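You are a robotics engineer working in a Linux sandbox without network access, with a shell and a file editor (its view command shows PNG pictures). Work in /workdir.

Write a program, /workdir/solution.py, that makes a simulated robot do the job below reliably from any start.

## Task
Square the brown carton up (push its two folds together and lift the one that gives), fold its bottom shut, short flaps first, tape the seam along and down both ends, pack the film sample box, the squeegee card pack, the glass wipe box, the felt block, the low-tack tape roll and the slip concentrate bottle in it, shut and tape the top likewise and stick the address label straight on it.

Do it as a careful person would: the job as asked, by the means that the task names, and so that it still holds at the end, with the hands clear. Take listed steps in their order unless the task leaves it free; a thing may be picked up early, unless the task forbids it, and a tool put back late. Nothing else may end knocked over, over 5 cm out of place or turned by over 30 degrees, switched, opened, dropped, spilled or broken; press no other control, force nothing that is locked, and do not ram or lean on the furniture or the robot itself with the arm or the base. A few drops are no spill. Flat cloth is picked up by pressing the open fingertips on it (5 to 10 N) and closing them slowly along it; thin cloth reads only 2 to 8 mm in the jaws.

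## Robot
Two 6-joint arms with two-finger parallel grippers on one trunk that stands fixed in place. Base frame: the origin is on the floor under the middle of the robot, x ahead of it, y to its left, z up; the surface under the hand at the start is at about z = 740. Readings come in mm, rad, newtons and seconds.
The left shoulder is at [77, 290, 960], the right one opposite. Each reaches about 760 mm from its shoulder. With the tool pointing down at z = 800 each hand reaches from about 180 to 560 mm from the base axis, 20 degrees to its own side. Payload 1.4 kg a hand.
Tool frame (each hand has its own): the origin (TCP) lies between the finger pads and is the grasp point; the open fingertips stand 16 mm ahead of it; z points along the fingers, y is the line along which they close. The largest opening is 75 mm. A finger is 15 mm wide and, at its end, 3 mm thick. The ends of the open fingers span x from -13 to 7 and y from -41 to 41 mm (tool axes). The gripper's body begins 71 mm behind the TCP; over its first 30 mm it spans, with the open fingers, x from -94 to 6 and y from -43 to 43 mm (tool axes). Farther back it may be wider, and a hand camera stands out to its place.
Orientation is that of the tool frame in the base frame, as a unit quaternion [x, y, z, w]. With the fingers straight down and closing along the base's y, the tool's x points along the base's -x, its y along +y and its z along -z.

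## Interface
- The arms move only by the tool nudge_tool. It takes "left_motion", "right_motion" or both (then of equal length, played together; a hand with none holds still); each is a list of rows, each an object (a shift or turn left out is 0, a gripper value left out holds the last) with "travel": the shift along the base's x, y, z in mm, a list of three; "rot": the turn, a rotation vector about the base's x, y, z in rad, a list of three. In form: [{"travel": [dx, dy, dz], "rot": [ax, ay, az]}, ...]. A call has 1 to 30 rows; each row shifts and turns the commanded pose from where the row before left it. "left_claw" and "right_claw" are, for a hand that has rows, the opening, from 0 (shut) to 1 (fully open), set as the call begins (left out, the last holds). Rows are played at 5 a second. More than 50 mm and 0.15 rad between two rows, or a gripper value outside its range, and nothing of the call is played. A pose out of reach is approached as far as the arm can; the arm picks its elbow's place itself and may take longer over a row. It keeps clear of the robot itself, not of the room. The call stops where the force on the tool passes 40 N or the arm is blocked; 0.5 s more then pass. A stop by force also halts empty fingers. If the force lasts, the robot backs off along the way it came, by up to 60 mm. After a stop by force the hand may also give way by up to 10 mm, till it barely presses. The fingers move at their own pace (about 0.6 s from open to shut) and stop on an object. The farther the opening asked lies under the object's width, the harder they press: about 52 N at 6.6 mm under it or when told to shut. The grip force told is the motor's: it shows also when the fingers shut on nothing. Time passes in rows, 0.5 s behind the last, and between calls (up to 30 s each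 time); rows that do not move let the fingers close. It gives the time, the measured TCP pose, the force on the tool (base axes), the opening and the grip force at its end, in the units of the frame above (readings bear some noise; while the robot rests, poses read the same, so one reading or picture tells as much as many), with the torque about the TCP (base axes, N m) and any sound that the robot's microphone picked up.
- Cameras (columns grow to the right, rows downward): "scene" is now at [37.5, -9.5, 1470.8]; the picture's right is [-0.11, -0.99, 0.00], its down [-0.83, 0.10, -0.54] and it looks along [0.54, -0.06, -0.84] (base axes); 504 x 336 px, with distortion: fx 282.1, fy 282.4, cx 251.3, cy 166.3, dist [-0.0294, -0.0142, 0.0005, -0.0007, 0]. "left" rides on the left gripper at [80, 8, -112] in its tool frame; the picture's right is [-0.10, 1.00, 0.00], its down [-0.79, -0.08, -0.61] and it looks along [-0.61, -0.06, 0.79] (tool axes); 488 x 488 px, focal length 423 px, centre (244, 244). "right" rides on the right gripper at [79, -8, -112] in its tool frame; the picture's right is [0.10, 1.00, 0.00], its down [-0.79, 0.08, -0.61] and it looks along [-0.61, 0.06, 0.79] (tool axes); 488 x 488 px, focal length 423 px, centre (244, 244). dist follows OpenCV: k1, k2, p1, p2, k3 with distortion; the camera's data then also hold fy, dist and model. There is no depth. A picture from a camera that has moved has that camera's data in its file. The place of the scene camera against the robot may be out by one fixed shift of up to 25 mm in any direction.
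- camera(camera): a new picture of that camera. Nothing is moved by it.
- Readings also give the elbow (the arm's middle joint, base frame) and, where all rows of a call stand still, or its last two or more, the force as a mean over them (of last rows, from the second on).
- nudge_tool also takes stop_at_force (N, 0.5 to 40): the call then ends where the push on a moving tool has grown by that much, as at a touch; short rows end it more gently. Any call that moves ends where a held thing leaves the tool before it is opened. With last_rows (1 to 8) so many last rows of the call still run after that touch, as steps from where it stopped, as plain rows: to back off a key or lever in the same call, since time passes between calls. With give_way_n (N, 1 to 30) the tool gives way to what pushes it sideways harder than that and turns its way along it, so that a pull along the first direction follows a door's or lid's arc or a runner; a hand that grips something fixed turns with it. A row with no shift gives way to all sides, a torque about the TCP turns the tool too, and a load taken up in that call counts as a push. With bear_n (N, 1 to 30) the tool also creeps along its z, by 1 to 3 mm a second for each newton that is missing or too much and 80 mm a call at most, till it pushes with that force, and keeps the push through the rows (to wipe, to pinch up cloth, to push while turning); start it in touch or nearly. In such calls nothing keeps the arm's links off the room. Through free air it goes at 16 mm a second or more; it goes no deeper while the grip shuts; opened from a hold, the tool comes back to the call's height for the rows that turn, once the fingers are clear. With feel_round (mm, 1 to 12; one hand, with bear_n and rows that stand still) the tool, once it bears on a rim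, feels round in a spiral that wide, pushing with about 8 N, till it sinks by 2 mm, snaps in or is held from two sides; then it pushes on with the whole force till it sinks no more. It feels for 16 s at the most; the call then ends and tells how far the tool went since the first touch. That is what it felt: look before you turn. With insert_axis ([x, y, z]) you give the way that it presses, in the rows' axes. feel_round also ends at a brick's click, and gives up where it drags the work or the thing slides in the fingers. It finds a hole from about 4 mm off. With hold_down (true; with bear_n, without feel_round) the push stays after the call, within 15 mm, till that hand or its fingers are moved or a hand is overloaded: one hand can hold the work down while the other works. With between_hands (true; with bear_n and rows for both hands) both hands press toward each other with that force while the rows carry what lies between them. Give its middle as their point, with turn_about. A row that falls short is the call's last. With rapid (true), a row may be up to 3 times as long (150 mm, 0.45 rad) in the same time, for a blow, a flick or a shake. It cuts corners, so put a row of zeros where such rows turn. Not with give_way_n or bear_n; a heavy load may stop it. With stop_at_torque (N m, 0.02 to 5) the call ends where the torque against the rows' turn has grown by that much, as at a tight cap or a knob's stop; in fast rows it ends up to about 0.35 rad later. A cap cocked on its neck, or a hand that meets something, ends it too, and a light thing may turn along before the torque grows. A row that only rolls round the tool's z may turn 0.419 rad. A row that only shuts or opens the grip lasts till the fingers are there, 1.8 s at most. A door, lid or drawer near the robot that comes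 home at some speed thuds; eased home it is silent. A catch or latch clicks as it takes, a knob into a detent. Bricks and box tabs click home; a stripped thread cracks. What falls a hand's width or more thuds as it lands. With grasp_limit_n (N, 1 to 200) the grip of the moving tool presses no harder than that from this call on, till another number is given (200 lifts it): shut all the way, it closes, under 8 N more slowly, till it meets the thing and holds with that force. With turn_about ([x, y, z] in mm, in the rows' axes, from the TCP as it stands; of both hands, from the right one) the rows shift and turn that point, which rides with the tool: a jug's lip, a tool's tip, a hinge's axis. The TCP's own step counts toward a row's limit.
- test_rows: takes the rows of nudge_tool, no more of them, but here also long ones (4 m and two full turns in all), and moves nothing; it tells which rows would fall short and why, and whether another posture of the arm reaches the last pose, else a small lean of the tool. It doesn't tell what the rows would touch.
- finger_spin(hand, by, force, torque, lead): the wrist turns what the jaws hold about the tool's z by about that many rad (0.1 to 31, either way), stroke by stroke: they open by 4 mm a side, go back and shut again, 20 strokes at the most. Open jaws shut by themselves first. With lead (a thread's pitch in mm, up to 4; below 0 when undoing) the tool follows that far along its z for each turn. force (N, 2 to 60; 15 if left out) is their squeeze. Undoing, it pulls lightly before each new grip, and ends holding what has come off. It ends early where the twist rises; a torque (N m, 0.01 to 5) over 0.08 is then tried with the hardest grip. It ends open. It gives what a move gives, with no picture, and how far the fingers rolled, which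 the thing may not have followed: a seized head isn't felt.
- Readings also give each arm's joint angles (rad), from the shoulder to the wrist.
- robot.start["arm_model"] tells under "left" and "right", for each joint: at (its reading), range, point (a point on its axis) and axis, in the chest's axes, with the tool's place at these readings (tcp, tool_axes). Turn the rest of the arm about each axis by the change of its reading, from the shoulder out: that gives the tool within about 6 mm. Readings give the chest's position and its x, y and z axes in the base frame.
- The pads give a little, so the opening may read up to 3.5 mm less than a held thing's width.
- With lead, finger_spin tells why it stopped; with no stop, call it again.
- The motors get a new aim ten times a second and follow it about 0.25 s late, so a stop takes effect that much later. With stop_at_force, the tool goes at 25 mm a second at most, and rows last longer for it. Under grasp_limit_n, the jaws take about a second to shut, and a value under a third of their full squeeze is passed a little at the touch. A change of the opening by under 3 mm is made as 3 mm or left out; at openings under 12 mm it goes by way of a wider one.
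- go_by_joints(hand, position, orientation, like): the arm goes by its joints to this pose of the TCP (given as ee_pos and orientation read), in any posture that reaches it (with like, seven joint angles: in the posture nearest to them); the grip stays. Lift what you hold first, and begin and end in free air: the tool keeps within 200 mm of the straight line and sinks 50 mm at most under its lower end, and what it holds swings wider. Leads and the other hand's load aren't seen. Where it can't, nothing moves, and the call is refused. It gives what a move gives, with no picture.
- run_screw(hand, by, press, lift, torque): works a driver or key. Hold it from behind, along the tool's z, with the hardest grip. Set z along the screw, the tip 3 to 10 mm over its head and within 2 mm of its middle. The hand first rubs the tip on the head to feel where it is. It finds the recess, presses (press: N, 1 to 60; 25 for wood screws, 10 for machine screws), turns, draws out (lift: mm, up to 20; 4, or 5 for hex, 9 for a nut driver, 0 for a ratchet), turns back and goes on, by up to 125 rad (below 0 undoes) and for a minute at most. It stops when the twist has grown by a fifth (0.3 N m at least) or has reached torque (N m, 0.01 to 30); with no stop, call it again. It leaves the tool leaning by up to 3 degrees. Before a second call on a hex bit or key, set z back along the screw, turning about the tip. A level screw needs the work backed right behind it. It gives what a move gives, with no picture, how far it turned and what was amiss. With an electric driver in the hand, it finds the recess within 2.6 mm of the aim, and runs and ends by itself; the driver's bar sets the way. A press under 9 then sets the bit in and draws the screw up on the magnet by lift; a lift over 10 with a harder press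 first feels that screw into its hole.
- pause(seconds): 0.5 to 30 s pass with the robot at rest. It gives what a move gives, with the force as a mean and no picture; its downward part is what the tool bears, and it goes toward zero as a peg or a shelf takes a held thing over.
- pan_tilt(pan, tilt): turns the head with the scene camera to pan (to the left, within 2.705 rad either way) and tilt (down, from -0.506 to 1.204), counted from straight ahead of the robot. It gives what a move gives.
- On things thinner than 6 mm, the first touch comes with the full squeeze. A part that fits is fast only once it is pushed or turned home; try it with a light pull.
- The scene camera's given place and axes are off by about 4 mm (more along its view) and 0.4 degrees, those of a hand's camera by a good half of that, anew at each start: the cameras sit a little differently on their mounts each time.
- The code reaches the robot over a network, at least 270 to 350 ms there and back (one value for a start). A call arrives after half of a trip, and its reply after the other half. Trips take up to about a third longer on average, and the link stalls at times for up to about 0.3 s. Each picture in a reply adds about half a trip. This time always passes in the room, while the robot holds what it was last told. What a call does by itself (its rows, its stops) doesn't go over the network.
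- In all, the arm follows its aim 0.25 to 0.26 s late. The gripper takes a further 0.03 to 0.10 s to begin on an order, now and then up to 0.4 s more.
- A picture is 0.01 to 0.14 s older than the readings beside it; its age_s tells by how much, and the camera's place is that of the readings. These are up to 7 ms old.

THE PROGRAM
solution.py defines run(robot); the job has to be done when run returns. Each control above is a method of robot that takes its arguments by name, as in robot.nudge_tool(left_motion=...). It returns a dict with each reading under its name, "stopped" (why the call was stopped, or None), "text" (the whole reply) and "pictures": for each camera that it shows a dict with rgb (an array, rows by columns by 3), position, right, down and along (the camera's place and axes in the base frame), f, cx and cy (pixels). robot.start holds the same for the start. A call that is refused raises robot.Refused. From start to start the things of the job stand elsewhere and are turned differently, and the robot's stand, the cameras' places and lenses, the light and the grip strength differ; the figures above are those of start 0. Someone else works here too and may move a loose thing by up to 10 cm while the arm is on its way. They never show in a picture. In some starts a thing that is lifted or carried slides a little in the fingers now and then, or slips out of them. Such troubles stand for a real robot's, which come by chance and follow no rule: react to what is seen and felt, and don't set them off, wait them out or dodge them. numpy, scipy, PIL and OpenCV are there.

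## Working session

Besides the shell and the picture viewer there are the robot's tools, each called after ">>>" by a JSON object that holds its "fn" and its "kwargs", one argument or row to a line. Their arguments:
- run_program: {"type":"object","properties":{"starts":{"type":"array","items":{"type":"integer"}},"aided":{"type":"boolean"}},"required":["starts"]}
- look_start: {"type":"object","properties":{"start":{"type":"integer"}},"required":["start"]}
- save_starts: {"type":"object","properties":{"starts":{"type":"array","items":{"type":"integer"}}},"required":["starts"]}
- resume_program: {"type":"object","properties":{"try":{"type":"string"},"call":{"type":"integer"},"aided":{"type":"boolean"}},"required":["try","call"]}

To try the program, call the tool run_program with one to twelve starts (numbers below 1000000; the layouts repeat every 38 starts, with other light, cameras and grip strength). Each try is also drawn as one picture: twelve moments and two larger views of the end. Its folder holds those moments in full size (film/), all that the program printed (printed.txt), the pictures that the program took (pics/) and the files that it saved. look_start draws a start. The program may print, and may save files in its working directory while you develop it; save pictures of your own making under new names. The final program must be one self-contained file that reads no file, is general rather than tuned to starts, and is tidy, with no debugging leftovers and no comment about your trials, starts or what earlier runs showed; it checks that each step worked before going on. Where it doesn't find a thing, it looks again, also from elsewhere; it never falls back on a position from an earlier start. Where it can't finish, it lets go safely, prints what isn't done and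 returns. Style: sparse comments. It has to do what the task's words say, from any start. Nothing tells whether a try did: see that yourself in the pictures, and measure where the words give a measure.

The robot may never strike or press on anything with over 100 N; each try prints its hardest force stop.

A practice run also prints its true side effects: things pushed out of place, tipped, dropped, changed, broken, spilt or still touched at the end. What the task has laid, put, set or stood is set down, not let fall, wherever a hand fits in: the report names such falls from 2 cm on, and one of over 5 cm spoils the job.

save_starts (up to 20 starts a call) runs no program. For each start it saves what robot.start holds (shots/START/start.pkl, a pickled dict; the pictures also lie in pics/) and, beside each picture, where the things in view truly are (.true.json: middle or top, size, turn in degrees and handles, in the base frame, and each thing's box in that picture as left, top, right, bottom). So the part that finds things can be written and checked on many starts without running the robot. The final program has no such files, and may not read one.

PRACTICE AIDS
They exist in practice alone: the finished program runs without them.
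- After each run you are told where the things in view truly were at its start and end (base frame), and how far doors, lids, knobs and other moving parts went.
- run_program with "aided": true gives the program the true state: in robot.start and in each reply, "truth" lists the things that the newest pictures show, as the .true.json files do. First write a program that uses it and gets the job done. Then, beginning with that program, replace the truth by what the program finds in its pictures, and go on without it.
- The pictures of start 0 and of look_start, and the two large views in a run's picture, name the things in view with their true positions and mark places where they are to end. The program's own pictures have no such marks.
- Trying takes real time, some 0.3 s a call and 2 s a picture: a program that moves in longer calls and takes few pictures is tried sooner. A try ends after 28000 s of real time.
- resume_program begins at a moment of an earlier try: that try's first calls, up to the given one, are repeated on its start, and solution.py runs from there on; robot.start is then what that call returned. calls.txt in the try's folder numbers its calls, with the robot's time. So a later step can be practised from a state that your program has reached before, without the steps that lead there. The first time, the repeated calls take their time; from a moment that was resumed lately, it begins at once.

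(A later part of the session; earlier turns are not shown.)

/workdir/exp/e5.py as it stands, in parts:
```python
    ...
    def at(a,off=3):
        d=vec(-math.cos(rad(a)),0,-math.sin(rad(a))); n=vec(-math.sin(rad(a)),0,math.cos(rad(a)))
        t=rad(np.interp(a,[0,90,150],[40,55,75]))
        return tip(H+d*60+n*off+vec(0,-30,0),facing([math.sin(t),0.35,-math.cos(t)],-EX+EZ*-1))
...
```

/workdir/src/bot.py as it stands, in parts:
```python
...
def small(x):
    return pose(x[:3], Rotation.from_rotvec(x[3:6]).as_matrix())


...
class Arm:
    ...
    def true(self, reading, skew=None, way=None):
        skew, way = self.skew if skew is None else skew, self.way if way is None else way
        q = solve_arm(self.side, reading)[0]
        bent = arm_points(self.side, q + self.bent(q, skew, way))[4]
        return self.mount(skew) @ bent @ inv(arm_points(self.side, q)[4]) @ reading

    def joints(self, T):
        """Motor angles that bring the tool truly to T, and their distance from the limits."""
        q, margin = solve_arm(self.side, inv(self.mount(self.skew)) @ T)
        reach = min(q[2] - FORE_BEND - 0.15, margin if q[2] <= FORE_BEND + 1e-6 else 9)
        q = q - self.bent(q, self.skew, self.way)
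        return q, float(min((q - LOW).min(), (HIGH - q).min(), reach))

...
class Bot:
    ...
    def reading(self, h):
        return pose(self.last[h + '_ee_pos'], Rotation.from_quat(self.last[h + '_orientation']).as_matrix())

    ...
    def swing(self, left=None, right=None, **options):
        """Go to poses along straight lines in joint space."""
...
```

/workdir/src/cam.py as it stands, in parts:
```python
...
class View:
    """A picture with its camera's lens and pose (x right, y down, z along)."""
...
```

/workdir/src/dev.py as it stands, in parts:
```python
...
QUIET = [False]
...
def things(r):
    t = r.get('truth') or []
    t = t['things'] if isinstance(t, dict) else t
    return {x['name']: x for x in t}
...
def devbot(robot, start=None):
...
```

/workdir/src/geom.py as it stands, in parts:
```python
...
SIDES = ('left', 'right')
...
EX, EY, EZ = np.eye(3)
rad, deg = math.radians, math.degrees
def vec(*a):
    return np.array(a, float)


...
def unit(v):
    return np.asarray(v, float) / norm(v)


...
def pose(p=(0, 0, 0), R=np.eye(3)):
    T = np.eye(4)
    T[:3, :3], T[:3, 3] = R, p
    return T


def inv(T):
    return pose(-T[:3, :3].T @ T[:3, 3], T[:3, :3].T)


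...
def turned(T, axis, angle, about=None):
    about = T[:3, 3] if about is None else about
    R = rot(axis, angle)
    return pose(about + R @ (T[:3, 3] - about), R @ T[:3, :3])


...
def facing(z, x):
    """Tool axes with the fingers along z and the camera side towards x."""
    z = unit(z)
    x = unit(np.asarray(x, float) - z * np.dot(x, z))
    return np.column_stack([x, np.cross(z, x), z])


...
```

```bash
cd /workdir; cat src/geom.py src/cam.py src/bot.py src/dev.py
```

```text
import math
import numpy as np
import cv2
from scipy import ndimage, optimize
from scipy.spatial.transform import Rotation

SIDES = ('left', 'right')
SIGN = {'left': 1.0, 'right': -1.0}
TABLE = 740.0
EX, EY, EZ = np.eye(3)
rad, deg = math.radians, math.degrees


def vec(*a):
    return np.array(a, float)


def norm(v):
    return float(np.linalg.norm(v))


def unit(v):
    return np.asarray(v, float) / norm(v)


def wrap(a, period=2 * math.pi):
    return (a + period / 2) % period - period / 2


def rot(axis, angle):
    return Rotation.from_rotvec(unit(axis) * angle).as_matrix()


def rotvec(R):
    return Rotation.from_matrix(R[:3, :3]).as_rotvec()


def pose(p=(0, 0, 0), R=np.eye(3)):
    T = np.eye(4)
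    T[:3, :3], T[:3, 3] = R, p
    return T


def inv(T):
    return pose(-T[:3, :3].T @ T[:3, 3], T[:3, :3].T)


def apply(T, p):
    return np.asarray(p, float) @ T[:3, :3].T + T[:3, 3]


def shifted(T, d):
    return pose(T[:3, 3] + d, T[:3, :3])


def turned(T, axis, angle, about=None):
    about = T[:3, 3] if about is None else about
    R = rot(axis, angle)
    return pose(about + R @ (T[:3, 3] - about), R @ T[:3, :3])


def blend(A, B, t):
    w = rotvec(B[:3, :3] @ A[:3, :3].T)
    return pose(A[:3, 3] + t * (B[:3, 3] - A[:3, 3]), Rotation.from_rotvec(w * t).as_matrix() @ A[:3, :3])


def facing(z, x):
    """Tool axes with the fingers along z and the camera side towards x."""
    z = unit(z)
    x = unit(np.asarray(x, float) - z * np.dot(x, z))
    return np.column_stack([x, np.cross(z, x), z])


# ---------------------------------------------------------------- arm kinematics

UPPER, FORE, FORE_BEND, WRIST, TOOL = 264.0, 252.2, 0.2402, 73.9, vec(44.0, 0.0, 166.4)
LOW = vec(-2.583, -1.535, 0.035, -1.535, 0.035, -2.059)
HIGH = vec(3.019, 2.059, 3.054, 1.535, 3.106, 2.059)


def arm_points(side, q):
    """Shoulder, elbow, the two wrist points and the tool pose for six joint angles."""
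    s = SIGN[side]
    r = vec(math.cos(q[0]), -s * math.sin(q[0]), 0)
    t = np.cross(EZ, r)

    def along(a):
        return r * math.sin(a) + EZ * math.cos(a)
    shoulder = vec(60, s * 300, 960) + 20 * r
    elbow = shoulder + UPPER * along(q[1])
    wrist = elbow + FORE * along(q[1] + q[2] - FORE_BEND)
    a = q[1] + q[2] + q[3]
    palm = wrist + WRIST * along(a)
    yaw_axis = along(a - math.pi / 2)
    R = rot(yaw_axis, s * (q[4] - math.pi / 2)) @ np.column_stack([-yaw_axis, t, along(a)]) @ rot(EZ, -s * q[5])
    return shoulder, elbow, wrist, palm, pose(palm + R @ TOOL, R)


def solve_arm(side, T):
    """Joint angles for a tool pose and their least distance from a limit (negative: out of reach)."""
    s = SIGN[side]
    R = T[:3, :3]
    w = T[:3, 3] - R @ TOOL - vec(60, s * 300, 960)
    q0 = math.atan2(-s * w[1], w[0])
    r = vec(math.cos(q0), -s * math.sin(q0), 0)
    t = vec(-r[1], r[0], 0)
    z = R[:, 2]
    a = math.atan2(-(z @ r), -z[2]) + math.pi
    a = a - 2 * math.pi if a > 1.6 * math.pi else a
    q4 = math.pi / 2 + s * math.asin(np.clip(z @ t, -1, 1))
    u, v = w @ r - 20 - WRIST * math.sin(a), w[2] - WRIST * math.cos(a)
    c = (u * u + v * v - UPPER ** 2 - FORE ** 2) / (2 * UPPER * FORE)
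    bend = math.acos(np.clip(c, -1, 1))
    q1 = math.atan2(u, v) - math.atan2(FORE * math.sin(bend), UPPER + FORE * math.cos(bend))
    q2 = bend + FORE_BEND
    x0 = r * math.cos(a) - EZ * math.sin(a)
    q5 = -s * math.atan2(-(R[:, 1] @ x0), R[:, 0] @ x0)
    q = vec(q0, q1, q2, a - q1 - q2, q4, q5)
    margin = min((q - LOW).min(), (HIGH - q).min(), bend - 0.15 if c < 1 else 0.85 - c)
    return q, float(margin)


# ---------------------------------------------------------------- pictures

class View:
    """A picture with its camera's lens and pose (x right, y down, z along)."""

    def __init__(self, picture):
        self.rgb = np.asarray(picture['rgb'], np.float32)
        x, z = unit(picture['right']), unit(picture['along'])
        x = unit(x - z * (x @ z))
        self.pose = pose(picture['position'], np.column_stack([x, np.cross(z, x), z]))
        self.focal = vec(picture['f'], picture.get('fy', picture['f']))
        self.centre = vec(picture['cx'], picture['cy'])
        self.dist = np.asarray(picture.get('dist', np.zeros(5)), float)
        self.size = vec(self.rgb.shape[1], self.rgb.shape[0])

    def bend(self, u):
        k1, k2, p1, p2, k3 = self.dist
        x, y = u[..., 0], u[..., 1]
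        r = np.minimum(x * x + y * y, 2.0)
        return np.stack([x * k + 2 * p1 * x * y + p2 * (r + 2 * x * x), y * k + p1 * (r + 2 * y * y) + 2 * p2 * x * y], -1)

    def project(self, points, camera=None):
        c = apply(inv(self.pose if camera is None else camera), points)
        return self.bend(c[..., :2] / np.maximum(c[..., 2:], 1.0)) * self.focal + self.centre

    def rays(self, pixels):
        d = (np.asarray(pixels, float) - self.centre) / self.focal
        u = d.copy()
        for _ in range(8):
            u += d - self.bend(u)
        return np.concatenate([u, np.ones_like(u[..., :1])], -1) @ self.pose[:3, :3].T

    def on_level(self, pixels, z):
        d = self.rays(pixels)
        return self.pose[:3, 3] + d * ((z - self.pose[2, 3]) / d[..., 2:])

    def inside(self, pixels, border=2):
        return ((pixels >= border) & (pixels <= self.size - 1 - border)).all(-1)


def sample(image, pixels):
    m = np.asarray(pixels, np.float32).reshape(-1, 1, 2)
    out = [cv2.remap(image, m[i:i + 30000], None, cv2.INTER_LINEAR, borderMode=cv2.BORDER_REPLICATE) for i in range(0, len(m), 30000)]
    return np.concatenate(out).reshape(np.shape(pixels)[:-1] + image.shape[2:])


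# ---------------------------------------------------------------- motion

class Trouble(Exception):
    pass


TIP = vec(0, 0, 16)
STIFFNESS = vec(80, 80, 80, 10, 10, 10)
LAG = np.radians([0.25, 0.6, 0.55, 0.35, 0.5, 0.4])
PLAY = np.radians([0.16, 0.04, 0.02, 0.04, 0.04, 0.05])
FLEX = np.radians([0.0, -0.04, -0.06, -0.5, -0.3, -0.1])
SKEW_SPREAD = np.r_[np.radians([1.5, 1.5, 1.5, 2.5, 2.5, 2.5]), np.radians([0.04, 0.08, 0.3, 0.3]),
                    4, 4, 4, np.radians([0.5] * 3), 2, 2, 2, np.radians([0.25] * 3)]


def small(x):
    return pose(x[:3], Rotation.from_rotvec(x[3:6]).as_matrix())


def twist(T):
    return np.r_[T[:3, 3], rotvec(T)]


def joint_axes(side, q):
    s = SIGN[side]
    shoulder, elbow, wrist, palm, T = arm_points(side, q)
    t = vec(s * math.sin(q[0]), math.cos(q[0]), 0)
    axes = np.array([-s * EZ, t, t, t, s * unit(np.cross(palm - wrist, t)), -s * T[:3, 2]])
    return np.array([vec(60, s * 300, 960), shoulder, elbow, wrist, palm, palm]), axes, T


def torques(side, q, point, force):
    """Joint torques (N m) made by a force at a point."""
    origins, axes, _ = joint_axes(side, q)
    return (np.cross(point - origins, force) * axes).sum(1) / 1000


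def own_weight(side, q):
    shoulder, elbow, wrist, palm, T = arm_points(side, q)
    origins, axes, _ = joint_axes(side, q)
    total = np.zeros(6)
    for count, mass, point in ((2, 1.2, (shoulder + elbow) / 2), (3, 1.0, (elbow + wrist) / 2), (4, 0.45, wrist),
                               (5, 0.4, palm), (6, 0.7, apply(T, (-38, 0, -95)))):
        total[:count] += (np.cross(point - origins, -9.81e-3 * mass * EZ) * axes).sum(1)[:count]
    return total


class Arm:
    """One arm: what it was told, and how its true pose differs from its readings."""

    def __init__(self, side, reading):
        self.side = side
        self.skew = np.zeros(len(SKEW_SPREAD))
        self.sent = reading
        self.way = np.zeros(6)
        self.trim = np.zeros(6)
        self.load = (0.0, np.zeros(3))
        self.press, self.contact = np.zeros(3), TIP
        self.aim = self.true(reading)

    def carried(self, q):
        """Joint torques from the thing in the hand and from the push that is asked for."""
        weight, centre = self.load
        if not weight and not self.press.any():
            return np.zeros(6)
        T = arm_points(self.side, q)[4]
        return torques(self.side, q, apply(T, centre), -weight * EZ) + torques(self.side, q, apply(T, self.contact), -self.press)

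    def bent(self, q, skew, way):
        flex = FLEX + np.r_[0, skew[6:10], 0]
        return skew[:6] - flex * (own_weight(self.side, q) + self.carried(q)) - PLAY * way

    def mount(self, skew):
        foot = pose((60, SIGN[self.side] * 300, 960))
        return foot @ small(skew[10:16]) @ inv(foot)

    def true(self, reading, skew=None, way=None):
        skew, way = self.skew if skew is None else skew, self.way if way is None else way
        q = solve_arm(self.side, reading)[0]
        bent = arm_points(self.side, q + self.bent(q, skew, way))[4]
        return self.mount(skew) @ bent @ inv(arm_points(self.side, q)[4]) @ reading

    def joints(self, T):
        """Motor angles that bring the tool truly to T, and their distance from the limits."""
        q, margin = solve_arm(self.side, inv(self.mount(self.skew)) @ T)
        reach = min(q[2] - FORE_BEND - 0.15, margin if q[2] <= FORE_BEND + 1e-6 else 9)
        q = q - self.bent(q, self.skew, self.way)
        return q, float(min((q - LOW).min(), (HIGH - q).min(), reach))

    def reached(self, q):
        return self.true(arm_points(self.side, q)[4])

    def order(self, T, press):
        """The pose to command next, with friction and load allowed for."""
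        self.way = np.clip(self.way + (self.joints(T)[0] - self.joints(self.aim)[0]) / rad(0.15), -1, 1)
        self.aim, self.press = T, press
        q = self.joints(T)[0]
        q = q + LAG * self.way + self.trim - self.carried(q) / STIFFNESS
        self.sent = arm_points(self.side, np.clip(q, LOW + 0.012, HIGH - 0.012))[4]
        return self.sent


class Bot:
    """Both arms, moved in true base coordinates."""

    def __init__(self, robot):
        self.robot = robot
        self.last = robot.start
        self.arm = {h: Arm(h, self.reading(h)) for h in SIDES}

    def reading(self, h):
        return pose(self.last[h + '_ee_pos'], Rotation.from_quat(self.last[h + '_orientation']).as_matrix())

    def at(self, h):
        return self.arm[h].true(self.reading(h))

    def aim(self, h):
        return self.arm[h].aim

    def width(self, h):
        return self.last[h + '_width']

    def error(self, h):
        return self.at(h)[:3, 3] - self.aim(h)[:3, 3]

    def push(self, h):
        """The outer force on the tool, from how far the joints stand off their aims."""
        arm = self.arm[h]
        q = solve_arm(h, self.reading(h))[0]
        off = (q - solve_arm(h, arm.sent)[0] + LAG * arm.way) * STIFFNESS - arm.carried(q)
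        point = apply(self.at(h), arm.contact)
        J = np.column_stack([torques(h, q, point, e) for e in np.eye(3)])
        noise = LAG * STIFFNESS
        return np.linalg.lstsq(J / noise[:, None], off / noise, rcond=None)[0] - arm.press

    def move(self, left=None, right=None, speed=180.0, spin=0.6, claw=None, rest=0, press=None, least=1, **options):
        """Play lists of poses, both hands in step; returns why it stopped early, or None."""
        paths = {h: [p] if isinstance(p, np.ndarray) else list(p) for h, p in zip(SIDES, (left, right)) if p is not None}
        for h in [*(claw or {}), *(press or {})]:
            paths.setdefault(h, [self.aim(h)])
        tracks = {h: [self.aim(h)] for h in paths}
        for k in range(max(len(p) for p in paths.values())):
            ends = {h: (tracks[h][-1], p[min(k, len(p) - 1)]) for h, p in paths.items()}
            n = max(max(norm(b[:3, 3] - a[:3, 3]) / speed, norm(rotvec(b @ inv(a))) / spin) for a, b in ends.values())
            n = max(1, math.ceil(5 * n - 1e-6), least)
            for h, (a, b) in ends.items():
                tracks[h] += [blend(a, b, (i + 1) / n) for i in range(n)]
        for h, t in tracks.items():
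            t += [t[-1]] * rest
            worst = min((self.arm[h].joints(T) for T in t), key=lambda a: a[1])
            if worst[1] < 0.02: print('  !! margin', h, round(worst[1], 2), [round(float(a), 2) for a in worst[0]]) #DEV
        count = len(next(iter(tracks.values()))) - 1
        chunk = math.ceil(count / math.ceil(count / 26))
        ramp = np.minimum(np.arange(count + 1) / (count - rest), 1)[:, None]
        for h in tracks:
            now = self.arm[h].press
            tracks[h] = list(zip(tracks[h], now + ramp * (np.asarray((press or {}).get(h, now)) - now)))
        for i in range(0, count, chunk):
            stop = self.play({h: t[i:i + chunk + 1] for h, t in tracks.items()}, claw or {}, options)
            if stop:
                return stop
        return None

    def play(self, tracks, claw, options):
        orders = {h: [self.arm[h].sent] + [self.arm[h].order(*step) for step in t[1:]] for h, t in tracks.items()}
        rows = {h: [] for h in tracks}
        for k in range(len(next(iter(tracks.values()))) - 1):
            steps = {h: (o[k + 1][:3, 3] - o[k][:3, 3], rotvec(o[k + 1] @ inv(o[k]))) for h, o in orders.items()}
            n = max(1, math.ceil(max(max(norm(d) / 49.5, norm(w) / 0.149) for d, w in steps.values())))
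            for h, (d, w) in steps.items():
                rows[h] += [{'travel': (d / n).tolist(), 'rot': (w / n).tolist()}] * n
        for i in range(0, len(next(iter(rows.values()))), 30):
            call = {h + '_motion': r[i:i + 30] for h, r in rows.items()}
            call.update({h + '_claw': float(np.clip(w / 75.0, 0, 1)) for h, w in claw.items()})
            self.last = self.robot.nudge_tool(**call, **options)
            self.log(tracks) #DEV
            if self.last['stopped'] or 'out of reach' in self.last['text']:
                for h in tracks:
                    self.resync(h)
                return self.last['stopped'] or 'out of reach'
        return None

    def resync(self, h):
        arm = self.arm[h]
        arm.sent, arm.way, arm.trim, arm.press = self.reading(h), np.zeros(6), np.zeros(6), np.zeros(3)
        arm.aim = self.at(h)

    def settle(self, *hands, within=1.5, tries=3):
        """In free air: trim the orders till the hands are where they were sent."""
        for _ in range(tries):
            off = [h for h in hands if norm(self.error(h)) > within]
            if not off:
                break
            for h in off:
                arm = self.arm[h]
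                arm.trim = np.clip(arm.trim + 0.8 * (arm.joints(arm.aim)[0] - solve_arm(h, self.reading(h))[0]), -0.15, 0.15)
            self.move(**{h: self.aim(h) for h in off})

    def swing(self, left=None, right=None, **options):
        """Go to poses along straight lines in joint space."""
        ends = {h: (self.arm[h].joints(self.aim(h))[0], self.arm[h].joints(T)[0])
                for h, T in zip(SIDES, (left, right)) if T is not None}
        n = 1
        for h, (a, b) in ends.items():
            Ts = [arm_points(h, a + (b - a) * t)[4] for t in np.linspace(0, 1, 9)]
            n = max([n] + [math.ceil(8 * max(norm(B[:3, 3] - A[:3, 3]) / 36, norm(rotvec(B @ inv(A))) / 0.12)) for A, B in zip(Ts, Ts[1:])])
        paths = {h: [self.arm[h].reached(a + (b - a) * (i + 1) / n) for i in range(n)] for h, (a, b) in ends.items()}
        for h, T in zip(SIDES, (left, right)):
            if T is not None:
                paths[h][-1] = T
        return self.move(**paths, **{'speed': 240, 'spin': 0.74, **options})


import time, json, sys, pickle
np.set_printoptions(precision=1, suppress=True, linewidth=200)
T0 = time.time()
QUIET = [False]
def _log(self, hands):
    L = self.last
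    for h in hands:
        if QUIET[0]: break
        T = self.at(h); a = self.aim(h)
        print('  [%.1f] %s p%s e%s r%s F%s w%.1f' % (L['time_s'], h[0], T[:3, 3].round(0).astype(int), (T[:3, 3] - a[:3, 3]).round(1), np.degrees(rotvec(T @ inv(a))).round(0).astype(int), self.push(h), L[h + '_width']))
    extra = [l for l in L['text'].split('\n') if not any(l.startswith(k) for k in ('time_s', 'left_', 'right_', 'chest', 'head pan', 'left joints', 'right joints'))]
    if L['stopped'] or extra: print('   >> [%.1f]' % L['time_s'], ' / '.join(extra)[:300])
Bot.log = _log
def things(r):
    t = r.get('truth') or []
    t = t['things'] if isinstance(t, dict) else t
    return {x['name']: x for x in t}
def snap(b, cam='scene', note='', show='carton'):
    r = b.robot.camera(camera=cam)
    T = things(r); o = []
    for n, x in T.items():
        if any(k in n for k in show.split(',')) and 'inside' not in n:
            n = n.replace('brown carton ', '').replace(' flap', '').replace('bottom', 'B').replace('top', 'T')
            if 'now' in x: o.append('%s %d' % (n, x['now']) + (' c%s' % [int(a) for a in x['centre']] if 'wall' in n else ''))
            else: o.append('%s %s y%d t%d' % (n, [int(a) for a in x['centre']], x['yaw'], x['tilt']))
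    print('SNAP', cam, note, 'wall %.0f' % (time.time() - T0), '; '.join(o))
    return r
def devbot(robot, start=None):
    import os
    b = Bot(robot); S = robot.start
    if robot.start['time_s'] > 0:
        import glob
        c = []
        for f in glob.glob('/workdir/ck/%s_*.pkl' % start):
            t, x = map(float, os.path.basename(f)[:-4].split('_')[1:3])
            if abs(t - S['time_s']) < 0.3 and abs(x - S['left_ee_pos'][0]) < 1.5: c.append((-os.path.getmtime(f), f))
        key = min(c)[1][9:]
        b.arm, b.memo = pickle.load(open('/workdir/' + key, 'rb'))
        b.arm = {h: Arm.__new__(Arm) for h in SIDES} if False else {h: _arm(d) for h, d in b.arm.items()}
    else:
        b.memo = {}
        S = pickle.load(open('/workdir/v/skew.pkl', 'rb'))
        for h in SIDES:
            b.arm[h].skew = S[str(start), h]; b.resync(h)
    b.start = start
    return b
def _arm(d):
    a = Arm.__new__(Arm); a.__dict__.update(d); return a
def ck(b, note=''):
    L = b.last
    pickle.dump(({h: a.__dict__ for h, a in b.arm.items()}, b.memo), open('/workdir/ck/%s_%.1f_%.1f.pkl' % (b.start, L['time_s'], L['left_ee_pos'][0]), 'wb'))
    print('CK', note, L['time_s'])
def tip(p, R): return pose(np.asarray(p, float) - R @ vec(0, 0, 16), R)
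def live(b, keys='wall'):
    T = things(b.last); o = []
    for n, x in T.items():
        if any(k in n for k in keys.split(',')) and 'inside' not in n:
            n = n.replace('brown carton ', '').replace(' flap', '').replace('bottom', 'B').replace('top', 'T')
            if 'now' in x: o.append('%s %d' % (n, x['now']) + (' c%s' % [int(a) for a in x['centre']] if 'wall' in n else ''))
            else: o.append('%s %s y%d t%d' % (n, [int(a) for a in x['centre']], x['yaw'], x['tilt']))
    return '; '.join(o)
def true_carton(r):
    T = things(r); i = T['brown carton inside']
    return i
```

```bash
cd /workdir; cat exp/e3.py exp/e4.py exp/e5.py; cat tools/mk.sh tools/lib.py tools/mont.py tools/up.py
```

```text
def run(robot):
    b=devbot(robot,15)
    def lean(a): return facing([0.15,math.sin(rad(a)),-math.cos(rad(a))],-EX)
    QUIET[0]=True
    X,Y=445,35
    b.swing(left=tip((X,Y+125,830),lean(0)),right=tip((X,Y-275,830),lean(0)),claw={'left':0,'right':0})
    for aL,aR,f in ((-25,8,26),(-12,0,26),(-35,15,26),(0,15,26)):
        r=snap(b,show='xx'); i=true_carton(r); yaw=rad(i['yaw']+90); F=pose(vec(*i['top'][:2],0),rot(EZ,yaw))@pose((45,0,0))
        print('TRY',aL,aR,f,i)
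        RL=lean(aL); RR=lean(aR); u=F[:3,1]
        b.move(left=F@tip((0,125,790),RL),right=F@tip((0,-275,790),RR))
        b.move(left=F@tip((0,125,760),RL),right=F@tip((0,-275,760),RR)); b.settle(*SIDES)
        b.move(left=F@tip((0,125,740),RL),right=F@tip((0,-275,740),RR),speed=40)
        b.move(left=F@tip((0,112,740),RL),right=F@tip((0,-263,740),RR),speed=40)
        b.move(press={'left':-f*u-2*EZ,'right':f*u+0.5*EZ},least=12)
        snap(b,show='wall')
        for z in (2,4,6,9,12,16,22,30):
            s=b.move(right=F@tip((0,-263+z*z/300,740+z),RR),speed=10)
            print(z,b.error('right'),b.push('right'),b.error('left'),live(b))
            if s or b.error('right')[1]>15: break
        if things(b.last).get('brown carton left wall',{}).get('now',0)>8: ck(b); return
        b.move(press={'left':(0,0,0),'right':(0,0,0)},least=5)
        b.move(left=F@tip((0,135,790),RL),right=F@tip((0,-285,790),RR)); b.settle(*SIDES)
def run(robot):
    b=devbot(robot,15); QUIET[0]=True
    def lean(a): return facing([0.15,math.sin(rad(a)),-math.cos(rad(a))],-EX)
    X,Y=445,35; F=pose((X,Y,0))
    r=snap(b,show='wall')
    for th,f,l in ((25,12,3),(35,8,-2),(50,6,-8),(65,6,-14),(80,6,-20),(90,6,-22),(100,6,-24)):
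        c=vec(0,-110-150*math.cos(rad(th)),3.5+150*math.sin(rad(th))); d=unit(vec(0,110,0)-c)
        R=lean(l); p=c+vec(0,-7,740)+R[:,2]*12
        b.move(right=F@tip(p,R),press={'right':f*d,'left':(0,-f*d[1],-2)},speed=40)
        print(th,b.error('right'),b.push('right'),b.error('left'),b.push('left'),live(b))
    snap(b,'right',show='wall'); snap(b,show='carton')
    ck(b,'over')
    b.move(press={'right':(0,0,0),'left':(0,0,0)},least=4);  print(live(b))
    for k in range(4):
        b.move(right=shifted(b.aim('right'),(0,-15,8)),speed=30); print(b.error('right'),b.push('right'),live(b))
    for k in range(3):
        b.last=robot.pause(seconds=3); print(live(b))
    snap(b,show='carton')
    ck(b,'free')
def run(robot):
    b=devbot(robot,15); QUIET[0]=True
    r=snap(b,show='xx'); T=things(r); fl=T['brown carton back bottom flap']; print(fl)
    H=vec(*fl['pivot']); RL=facing([0.3,-0.6,-0.8],-EX)
    b.move(left=shifted(b.aim('left'),(0,30,180)),right=shifted(b.aim('right'),(-20,-50,40)))
    b.move(left=tip((450,20,930),RL),right=tip(H+vec(-55,-30,40),facing([0.6,0.4,-0.7],[0,0,1])@rot(EZ,rad(0))) if 0 else tip(H+vec(-55,-30,40),facing([0.6,0.4,-0.7],-EX)))
    b.move(left=tip((450,20,896),RL),speed=40); b.move(press={'left':(0,0,-8)},least=4); print(live(b))
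    def at(a,off=3):
        d=vec(-math.cos(rad(a)),0,-math.sin(rad(a))); n=vec(-math.sin(rad(a)),0,math.cos(rad(a)))
        t=rad(np.interp(a,[0,90,150],[40,55,75]))
        return tip(H+d*60+n*off+vec(0,-30,0),facing([math.sin(t),0.35,-math.cos(t)],-EX+EZ*-1))
    for a in (20,45,70,90,90,110):
        b.move(right=[at(x) for x in np.arange(-10,a+1,5)],speed=60,rest=2); f=b.push('right'); s=live(b,'back bottom,left wall,left bottom,right bottom')
        b.move(right=[at(x) for x in np.arange(a,-11,-10)],speed=60,rest=2)
        print(a,f,s,'->',live(b,'back bottom'))
    snap(b)
#!/bin/bash
# mk.sh exp.py : dev build
cd /workdir; cat $(cat src/ORDER) src/dev.py "$@" > solution.py; python3 -m py_compile solution.py
exec(''.join(open('/workdir/'+f).read() for f in open('/workdir/src/ORDER').read().split())+open('/workdir/src/dev.py').read())
from PIL import Image, ImageDraw
def tile(ims,cols,out):
    h=max(i.shape[0] for i in ims); w=max(i.shape[1] for i in ims)
    W=np.zeros((h*((len(ims)+cols-1)//cols),w*cols,3),np.uint8)
    for k,i in enumerate(ims):
        if i.ndim==2: i=np.dstack([i]*3)
        W[(k//cols)*h:(k//cols)*h+i.shape[0],(k%cols)*w:(k%cols)*w+i.shape[1]]=np.clip(i,0,255)
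    Image.fromarray(W).save(out)
def draw(v,segs,s=1,col=(0,255,0),im=None,camera=None):
    if im is None: im=cv2.resize(v.rgb.astype(np.uint8),None,fx=s,fy=s,interpolation=cv2.INTER_CUBIC)
    for a,b in segs:
        p=(v.project(np.linspace(a,b,8),camera)+0.5)*s-0.5
        cv2.polylines(im,[np.round(np.clip(p,-5000,5000)*16).astype(np.int32)],False,col,1,cv2.LINE_AA,4)
    return im
def loadpic(path):
    d=json.load(open(path[:-4]+'.json')); d['rgb']=np.array(Image.open(path).convert('RGB')); return d
import sys
from PIL import Image, ImageDraw
# mont.py out scale cols files...   (file may end in :r to rotate 180)
out=sys.argv[1]; s=float(sys.argv[2]); cols=int(sys.argv[3]); ims=[]
for f in sys.argv[4:]:
    r=f.endswith(':r'); f=f[:-2] if r else f
    im=Image.open(f).convert('RGB')
    if r: im=im.rotate(180)
    im=im.resize((int(im.width*s),int(im.height*s)),Image.BICUBIC)
    ImageDraw.Draw(im).text((3,3),f.split('/')[-1][:-4],fill=(255,255,0)); ims.append(im)
w=max(i.width for i in ims); h=max(i.height for i in ims)
W=Image.new('RGB',(w*cols,h*((len(ims)+cols-1)//cols)))
for k,i in enumerate(ims): W.paste(i,((k%cols)*w,(k//cols)*h))
W.save(out)
import sys
from PIL import Image
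# up.py out scale file [crop l t r b]
im=Image.open(sys.argv[3]).convert('RGB'); s=float(sys.argv[2])
if len(sys.argv)>4: im=im.crop(tuple(int(a) for a in sys.argv[4:8]))
im.resize((int(im.width*s),int(im.height*s)),Image.BICUBIC).save(sys.argv[1])
```

```bash
cd /workdir; ls start0/pics shots/15 shots/15/pics runs/012_start15 runs/012_start15/pics; cat shots/15/pics/*scene*.true.json | head -c 6000; ls v
```

```text
runs/012_start15:
calls.txt
film
film.png
pics
printed.txt
solution.py

runs/012_start15/pics:
050_scene.json
050_scene.png
076_scene.json
076_scene.png

shots/15:
pics
start.pkl

shots/15/pics:
000_left.json
000_left.png
000_left.true.json
000_right.json
000_right.png
000_right.true.json
000_scene.json
000_scene.png
000_scene.true.json

start0/pics:
000_left.json
000_left.png
000_right.json
000_right.png
000_scene.json
000_scene.png
{"time_s": 0.0, "things": [{"name": "brown carton", "centre": [445.0, 35.0, 742.0], "size": [220.0, 101.0, 4.0], "yaw": -90.0, "tilt": 0, "foot_top_z": [740.0, 743.0]}, {"name": "film sample box", "centre": [599.0, 401.0, 758.0], "size": [140.0, 36.0, 36.0], "yaw": -113.0, "tilt": 0, "foot_top_z": [740.0, 776.0], "box": [179, 151, 187, 163]}, {"name": "brown carton inside", "top": [400.0, 35.0, 818.0], "size": [208.0, 138.0], "yaw": -90.0}, {"name": "squeegee card pack", "centre": [481.0, 327.0, 749.0], "size": [88.0, 54.0, 18.0], "yaw": 11.0, "tilt": 0, "foot_top_z": [740.0, 758.0], "box": [191, 187, 210, 205]}, {"name": "glass wipe box", "centre": [629.0, 127.0, 754.0], "size": [70.0, 48.0, 28.0], "yaw": 49.0, "tilt": 0, "foot_top_z": [740.0, 768.0], "box": [254, 162, 275, 182]}, {"name": "felt block", "centre": [365.0, 252.0, 752.0], "size": [70.0, 36.0, 24.0], "yaw": 155.0, "tilt": 0, "foot_top_z": [740.0, 764.0], "box": [197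, 214, 220, 238]}, {"name": "low-tack tape roll", "centre": [314.0, 398.0, 749.0], "size": [52.0, 52.0, 19.0], "yaw": 112.0, "tilt": 0, "foot_top_z": [740.0, 759.0], "box": [153, 221, 170, 239]}, {"name": "slip concentrate bottle", "centre": [697.0, 279.0, 775.0], "size": [34.0, 34.0, 71.0], "yaw": -142.0, "tilt": 0, "foot_top_z": [740.0, 811.0], "box": [227, 141, 236, 157]}, {"name": "brown carton left bottom flap", "centre": [360.0, 70.0, 748.0], "handles": [[330.0, 46.0, 749.0]], "moves": "turns", "axis": [0.0, -1.0, 0.03], "pivot": [398.0, 70.0, 748.0], "now": 0.0, "shut_open": [90.0, 0.0], "box": [238, 226, 287, 259]}, {"name": "brown carton back bottom flap", "centre": [356.0, -115.0, 751.0], "handles": [[326.0, -151.0, 751.0]], "moves": "turns", "axis": [0.0, -1.0, 0.0], "pivot": [394.0, -115.0, 751.0], "now": 0.0, "shut_open": [90.0, 0.0], "box": [285, 237, 360, 280]}, {"name": "brown carton front bottom flap", "centre": [356.0, 35.0, 742.0], "handles": [[326.0, 71.0, 742.0]], "moves": "turns", "axis": [0.0, 1.0, 0.0], "pivot": [394.0, 35.0, 742.0], "now": 0.0, "shut_open": [90.0, 0.0], "box": [237, 238, 307, 267]}, {"name": "brown carton left wall", "centre": [445.0, 70.0, 748.0], "moves": "turns", "axis": [-1.0, 0.0, 0.0], "pivot": [445.0, -5.0, 749.0], "now": 2.0, "shut_open": [90.0, 0.0], "box": [243, 201, 293, 236]}, {"name": "brown carton back wall", "centre": [445.0, -115.0, 751.0], "moves": "turns", "axis": [-1.0, 0.0, 0.0], "pivot": [445.0, -225.0, 749.0], "now": 178.0, "shut_open": [90.0, 0.0], "box": [288, 210, 360, 255]}, {"name": "brown carton left top flap", "centre": [530.0, 70.0, 748.0], "handles": [[560.0, 70.0, 748.0]], "moves": "turns", "axis": [0.0, 1.0, -0.03], "pivot": [492.0, 70.0, 748.0], "now": 0.0, "shut_open": [90.0, 0.0], "box": [251,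 185, 295, 210]}, {"name": "brown carton front top flap", "centre": [534.0, 35.0, 742.0], "handles": [[564.0, 35.0, 742.0]], "moves": "turns", "axis": [0.0, -1.0, 0.0], "pivot": [496.0, 35.0, 742.0], "now": 0.0, "shut_open": [90.0, 0.0], "box": [257, 184, 297, 210]}, {"name": "brown carton back top flap", "centre": [534.0, -115.0, 751.0], "handles": [[564.0, -115.0, 751.0]], "moves": "turns", "axis": [0.0, 1.0, 0.0], "pivot": [496.0, -115.0, 751.0], "now": 0.0, "shut_open": [90.0, 0.0], "box": [294, 192, 312, 214]}]}a.png
b.png
calres.pkl
skew.pkl
```

View /workdir/runs/012_start15/film.png

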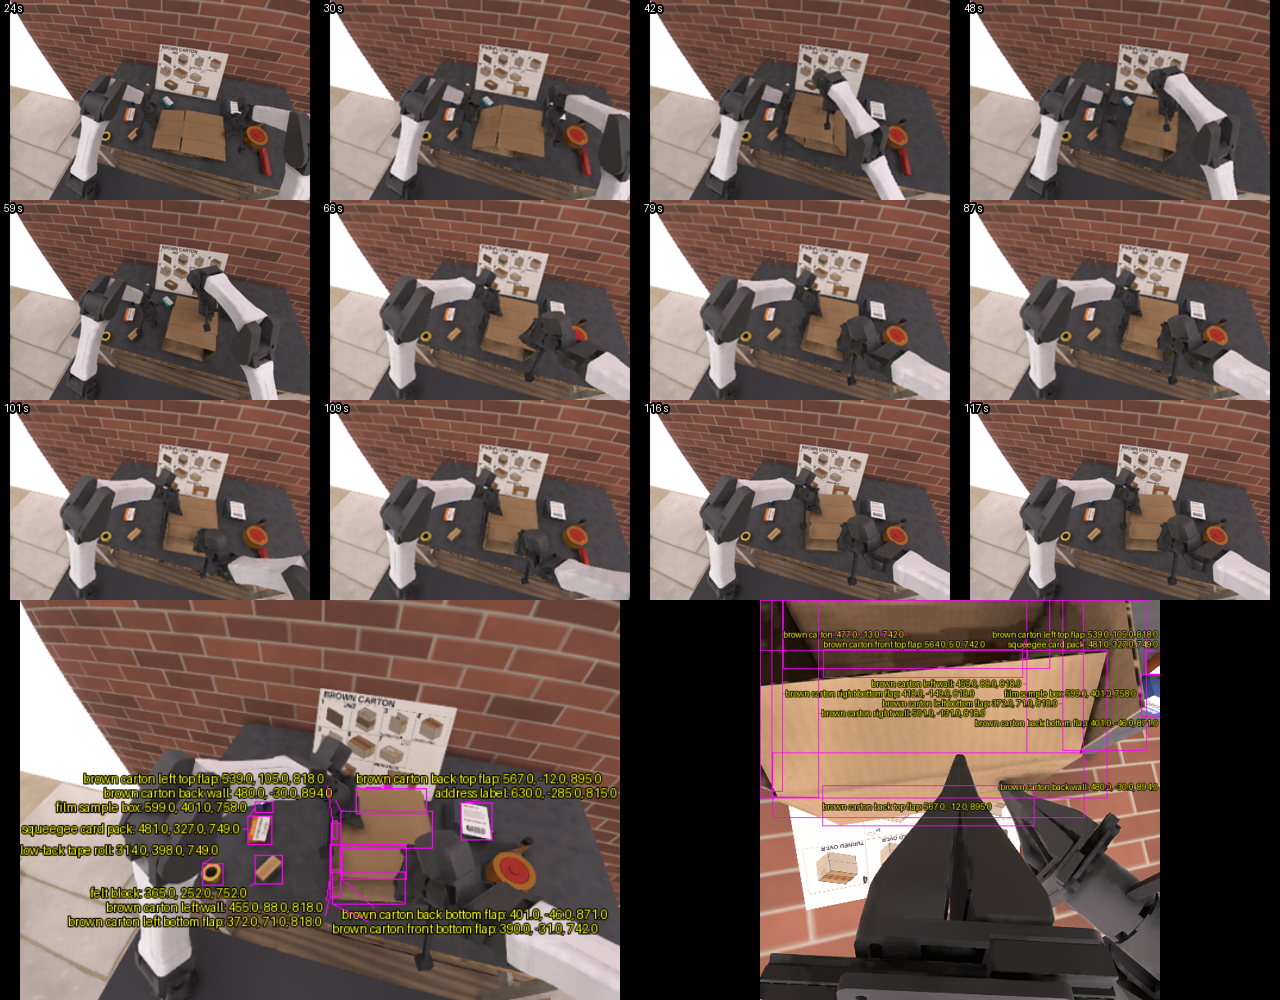

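```bash
cd /workdir; ls runs/*/pics | head -80; cat exp/e1.py; python3 - <<'E'
import json
for s in (15,2,20):
  for c in ('scene','right'):
    for t in json.load(open(f'shots/{s}/pics/000_{c}.true.json'))['things']:
        if 'gun' in t['name'] or 'label' in t['name'] or 'leaf' in t['name']: print(s,c,t)
E
```

```text
runs/003_start4/pics:
000_left.json
000_left.png
000_right.json
000_right.png
000_scene.json
000_scene.png

runs/004_start5/pics:
000_left.json
000_left.png
000_right.json
000_right.png
000_scene.json
000_scene.png
002_scene.json
002_scene.png
004_left.json
004_left.png
007_left.json
007_left.png
009_left.json
009_left.png
013_right.json
013_right.png
015_right.json
015_right.png
018_right.json
018_right.png
020_right.json
020_right.png

runs/005_start0/pics:
000_left.json
000_left.png
000_right.json
000_right.png
000_scene.json
000_scene.png
002_left.json
002_left.png
005_right.json
005_right.png
007_left.json
007_left.png
008_right.json
008_right.png
018_left.json
018_left.png
020_right.json
020_right.png
025_scene.json
025_scene.png
028_scene.json
028_scene.png
031_scene.json
031_scene.png
032_left.json
032_left.png
033_right.json
033_right.png

runs/006_start15/pics:
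000_left.json
000_left.png
000_right.json
000_right.png
000_scene.json
000_scene.png
002_scene.json
002_scene.png
004_left.json
004_left.png
007_left.json
007_left.png
009_left.json
009_left.png
011_left.json
011_left.png
014_left.json
def run(robot):
    b=Bot(robot)
    D=facing(-EZ,-EX)
    # poster + gun
    b.move(left=pose((520,-20,850),facing([0.5,-0.2,-0.85],[-1,0.3,0])),right=pose((330,-480,950),D))
    snap(b,'left')
    b.move(left=pose((445,10,850),D),right=pose((470,-560,900),D))
    snap(b,'right',show='gun')
    b.move(right=pose((445,-395,850),D),claw={'left':0,'right':0})
    snap(b,'left'); snap(b,'right')
    RL=facing([0,-0.4,-0.9],-EX); RR=facing([0,0.5,-0.87],-EX)
    b.move(left=pose((445,15,790),RL),right=pose((445,-400,790),RR))
    for h in SIDES:
        b.move(**{h:shifted(b.aim[h],(0,0,-60))},speed=25,stop_at_force=6)
        print(b.last['text'])
    for k in range(3):
        b.move(left=shifted(b.aim['left'],(0,0,-4)),right=shifted(b.aim['right'],(0,0,-4)),rest=3)
    b.move(left=shifted(b.aim['left'],(0,0,12)),right=shifted(b.aim['right'],(0,0,12)),rest=3)
    snap(b,'left'); snap(b,'right')
    b.move(left=shifted(b.aim['left'],(0,-12,0)),right=shifted(b.aim['right'],(0,15,0)),speed=50)
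    for k in range(6):
        b.move(left=shifted(b.aim['left'],(0,-3,0)),right=shifted(b.aim['right'],(0,4,0)),speed=50,rest=3)
        if k%2: snap(b)
    snap(b,'left'); snap(b,'right')
20 scene {'name': 'address label', 'centre': [580.0, -385.0, 815.0], 'size': [76.0, 114.0, 0.0], 'yaw': -90.0, 'tilt': 0, 'foot_top_z': [814.0, 816.0], 'box': [335, 101, 365, 123]}
20 right {'name': 'address label', 'centre': [580.0, -385.0, 815.0], 'size': [76.0, 114.0, 0.0], 'yaw': -90.0, 'tilt': 0, 'foot_top_z': [814.0, 816.0]}
```

```bash
cd /workdir; cat >> src/dev.py <<'E'
CAM = {'left': pose((80, 8, -112), np.column_stack([unit([-0.10, 1, 0]), unit(np.cross([-0.61, -0.06, 0.79], [-0.10, 1, 0])), unit([-0.61, -0.06, 0.79])])),
       'right': pose((79, -8, -112), np.column_stack([unit([0.10, 1, 0]), unit(np.cross([-0.61, 0.06, 0.79], [0.10, 1, 0])), unit([-0.61, 0.06, 0.79])]))}
def look(h, target, d, dist, up):
    """tool pose so that the camera looks along d at target; 'up' = where picture top points"""
    d = unit(d); y = -unit(np.asarray(up, float) - d * np.dot(up, d)); C = pose(np.asarray(target, float) - d * dist, np.column_stack([np.cross(y, d), y, d]))
    U, _, V = np.linalg.svd(CAM[h][:3, :3])
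    return C @ turned(np.eye(4), EX, rad(-6)) @ inv(pose(CAM[h][:3, 3], U @ V))
def save_view(b, h, name):
    r = b.robot.camera(camera=h); p = dict(r['pictures'][h]); v = View(p)
    if h in SIDES: P = b.at(h) @ inv(b.reading(h)) @ v.pose @ small(b.arm[h].skew[16:22])
    else: P = v.pose
    pickle.dump((p, P, {k: b.at(k) for k in SIDES}, things(r)), open(name + '.pkl', 'wb'))
    return r
E
cat tools/fitcal.py | head -60; cat exp/e2.py
cat > exp/g1.py <<'E'
def run(robot):
    b=devbot(robot,15); QUIET[0]=True
    b.swing(right=look('right',(450,-400,770),(0,0,-1),330,-EX),left=pose((200,480,1000),facing(-EZ,-EX)))
    r=save_view(b,'right','v0'); g=[x for n,x in things(r).items() if 'gun' in n]; print(g)
    c=vec(*g[0]['centre']); 
    for k,(t,d,dist,up) in enumerate([(c+(100,0,0),(0,0,-1),220,-EX),(c+(-80,0,0),(0,0,-1),220,-EX),(c+(110,0,0),(0.3,0.6,-0.7),220,-EY),(c+(110,0,0),(0.3,-0.6,-0.7),220,EY),(c+(-60,0,0),(0.3,0.6,-0.7),220,-EY),(c+(120,0,0),(-0.3,0,-1),200,-EX)]):
        T=look('right',t,d,dist,up); print(k,T[:3,3],b.arm['right'].joints(T)[1])
        if b.arm['right'].joints(T)[1]<0.02: continue
        b.swing(right=T,rest=2); save_view(b,'right','v%d'%(k+1))
E
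tools/mk.sh exp/g1.py
```

```text
exec(open('/workdir/tools/lib.py').read())
def model(g):
    zl,zb,hl,hs,ex,fl=g
    def z(x): return zl+(zb-zl)*min(1,(x+110)/150)
    S=[]  # a,b,outward,kind
    def add(a,b,o,k): S.append((vec(*a,z(a[0])),vec(*b,z(b[0])),vec(*o,0),k))
    add((-110-ex,-42),(-110-ex,42),(-1,0),0); add((260+ex,-45),(260+ex,45),(1,0),0)
    for s in (-1,1):
        add((-100,s*hs),(32,s*hs),(0,s),0); add((50,s*hl),(250,s*hl),(0,s),0)
        add((-110+fl,s*55),(-110+fl,s*115),(-1,0),0); add((260-1.5,s*58),(260-1.5,s*120),(1,0),0)
        add((40,s*55),(40,s*115),(1,0),1)
        add((-100,s*46.8),(32,s*46.8),(0,s),2); add((50,s*50.5),(250,s*50.5),(0,s),2)
    add((40,-40),(40,40),(1,0),2)
    P=[];N=[];Tn=[];K=[];I=[]
    for i,(a,b,o,k) in enumerate(S):
        n=int(np.hypot(*(a-b)[:2])/7)
        for t in np.linspace(0,1,n): P.append(a+(b-a)*t);N.append(o);Tn.append(unit(b-a));K.append(k);I.append(i)
    return map(np.array,(P,N,Tn,K,I))
def gmask(ims):
    sat=np.abs(ims[...,0]-ims[...,2]).max(0)
    return cv2.dilate(cv2.morphologyEx((sat<45).astype(np.uint8),cv2.MORPH_OPEN,np.ones((5,5))),np.ones((9,9)))
def measure(v,cam,P,N,Tn,K,mask,rng):
    p=v.project(P,cam); t=v.project(P+Tn,cam)-p; t/=np.linalg.norm(t,axis=1,keepdims=True)
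    n=np.stack([-t[:,1],t[:,0]],1); n*=np.sign(((v.project(P+N,cam)-p)*n).sum(1))[:,None]
    s=np.arange(-rng-5,rng+5.01,0.5)
    G=p[:,None,None]+n[:,None,None]*s[None,:,None,None]+t[:,None,None]*np.arange(-3,3.1,1.5)[None,None,:,None]
    prof=sample(v.rgb[...,0].copy(),G).mean(2); bad=(sample(mask.astype(np.float32),G).max(2)>0)|~v.inside(G[:,:,2])
    d=-ndimage.gaussian_filter1d(prof,1.6,axis=1,order=1)*2*np.clip(np.roll(prof,3,1)/170,0,1)**2
    l=ndimage.gaussian_filter1d(prof,4,axis=1,order=2)*4
    sc=np.where(K[:,None]==0,d,l); sc[bad]=0; sc[:,:10]=0; sc[:,-10:]=0
    k=sc.argmax(1); ii=np.arange(len(k)); m=sc[ii,k]
    ok=(m>np.array([8,3,0.5])[K])&(k>10)&(k<len(s)-11)&~bad[ii,np.clip(k+4,0,len(s)-1)]&~bad[ii,np.clip(k-4,0,len(s)-1)]
    k=np.clip(k,1,len(s)-2); a,b,c=sc[ii,k-1],sc[ii,k],sc[ii,k+1]
    off=s[k]+0.25*(a-c)/np.minimum(a-2*b+c,-1e-6)
    return p+n*off[:,None],n,ok
def dpose(x): return pose(x[:3],Rotation.from_rotvec(x[3:]/300).as_matrix())
g0=[7.5,12.8,126,122.3,0,3]
res=[];ims=[];allr=[]
for run in sys.argv[1:]:
  C,data=pickle.load(open(f'/workdir/runs/{run}/cal.pkl','rb'))
  F=pose(vec(*C['centre'][:2],740),rot(EZ,rad(C['yaw'])))
  P,N,Tn,K,I=model(g0); P=apply(F,P); N=N@F[:3,:3].T; Tn=Tn@F[:3,:3].T
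  for h in SIDES:
    D=[d for d in data if d['h']==h]; mask=gmask(np.array([d['pic']['rgb'] for d in D]).astype(np.float32))
    for d in D:
        v=View(d['pic']); x=np.zeros(6)
        for rng,fs in ((30,5),(16,3),(8,1.5),(4,0.6),(3,0.4)):
            q,n,ok=measure(v,v.pose@dpose(x),P,N,Tn,K,mask,rng)
            if rng>10: ok&=K<2
            f=lambda x:np.r_[((v.project(P[ok],v.pose@dpose(x))-q[ok])*n[ok]).sum(1),x*(0.15 if rng>10 else 0.01)]
            o=optimize.least_squares(f,x,loss='cauchy',f_scale=fs); x=o.x
        r=f(x)[:-6]; sd=np.sqrt(np.diag(np.linalg.inv(o.jac.T@o.jac)))*0.5
        res.append(dict(run=run,h=h,last=d['last'],cam=v.pose,true=v.pose@dpose(x),n=ok.sum(),mad=np.median(abs(r)),sd=sd,aim=d['aim'],H=o.jac.T@o.jac))
        allr+=list(zip(I[ok],r))
pickle.dump(res,open('/workdir/v/calres.pkl','wb'))
print([ (r['n'].item(),round(float(r['mad']),2)) for r in res[::6]])
allr=np.array(allr); print([round(float(np.median(allr[allr[:,0]==i,1])),2) for i in range(I.max()+1)])
def run(robot):
    b=Bot(robot); b.log=lambda h:None
    D=facing(-EZ,-EX)
    park={h:pose((200,SIGN[h]*480,1000),D) for h in SIDES}
    b.swing(**park)
    r=snap(b); C=things(r)['brown carton']; data=[]
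    yaw=rad(C['yaw']); c=vec(*C['centre'])+75*vec(math.cos(yaw),math.sin(yaw),0)
    pickle.dump(r,open('scene.pkl','wb'))
    rng=np.random.default_rng(int(c[0]+c[1]+1000))
    for h in SIDES:
        Ts=[]
        while len(Ts)<30:
            z=unit(rng.normal(size=3)); x=rng.normal(size=3); R=facing(z,x)
            if z[2]>0.1: continue
            al=R@vec(-0.61,0,0.79)
            if al[2]>-0.55: continue
            cam=c+rng.normal(size=3)*[25,25,0]-al*rng.uniform(330,480)
            T=pose(cam-R@vec(80,0,-112),R); q,m=solve_arm(h,T)
            if m<0.12 or T[2,3]<870 or T[0,3]<230 or T[0,3]>c[0]+120 or T[1,3]*SIGN[h]<-130: continue
            P=arm_points(h,q)
            if min(P[2][2],P[3][2])<910 or max(P[2][0],P[3][0])>c[0]+170 or P[3][0]<200: continue
            Ts.append((q,T))
        q0=solve_arm(h,b.aim[h])[0]
        while Ts:
            k=int(np.argmin([abs(q-q0).max() for q,T in Ts])); q,T=Ts.pop(k)
            if min(arm_points(h,q0+(q-q0)*t)[4][2,3] for t in np.linspace(0,1,10))<850: continue
            q0=q
            s=b.swing(**{h:T})
            if s: print(s,b.last['text'][-300:]); q0=solve_arm(h,b.aim[h])[0]
            r=robot.camera(camera=h)
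            data.append(dict(h=h,last={k:v for k,v in b.last.items() if k not in('pictures','truth')},pic=r['pictures'][h],aim=b.aim[h],truth=things(r)))
        b.move(**{h:shifted(b.aim[h],(0,0,max(0,980-b.aim[h][2,3])))})
        b.swing(**{h:park[h]})
    pickle.dump((C,data),open('cal.pkl','wb'))
    print(len(data),time.time()-T0)
```

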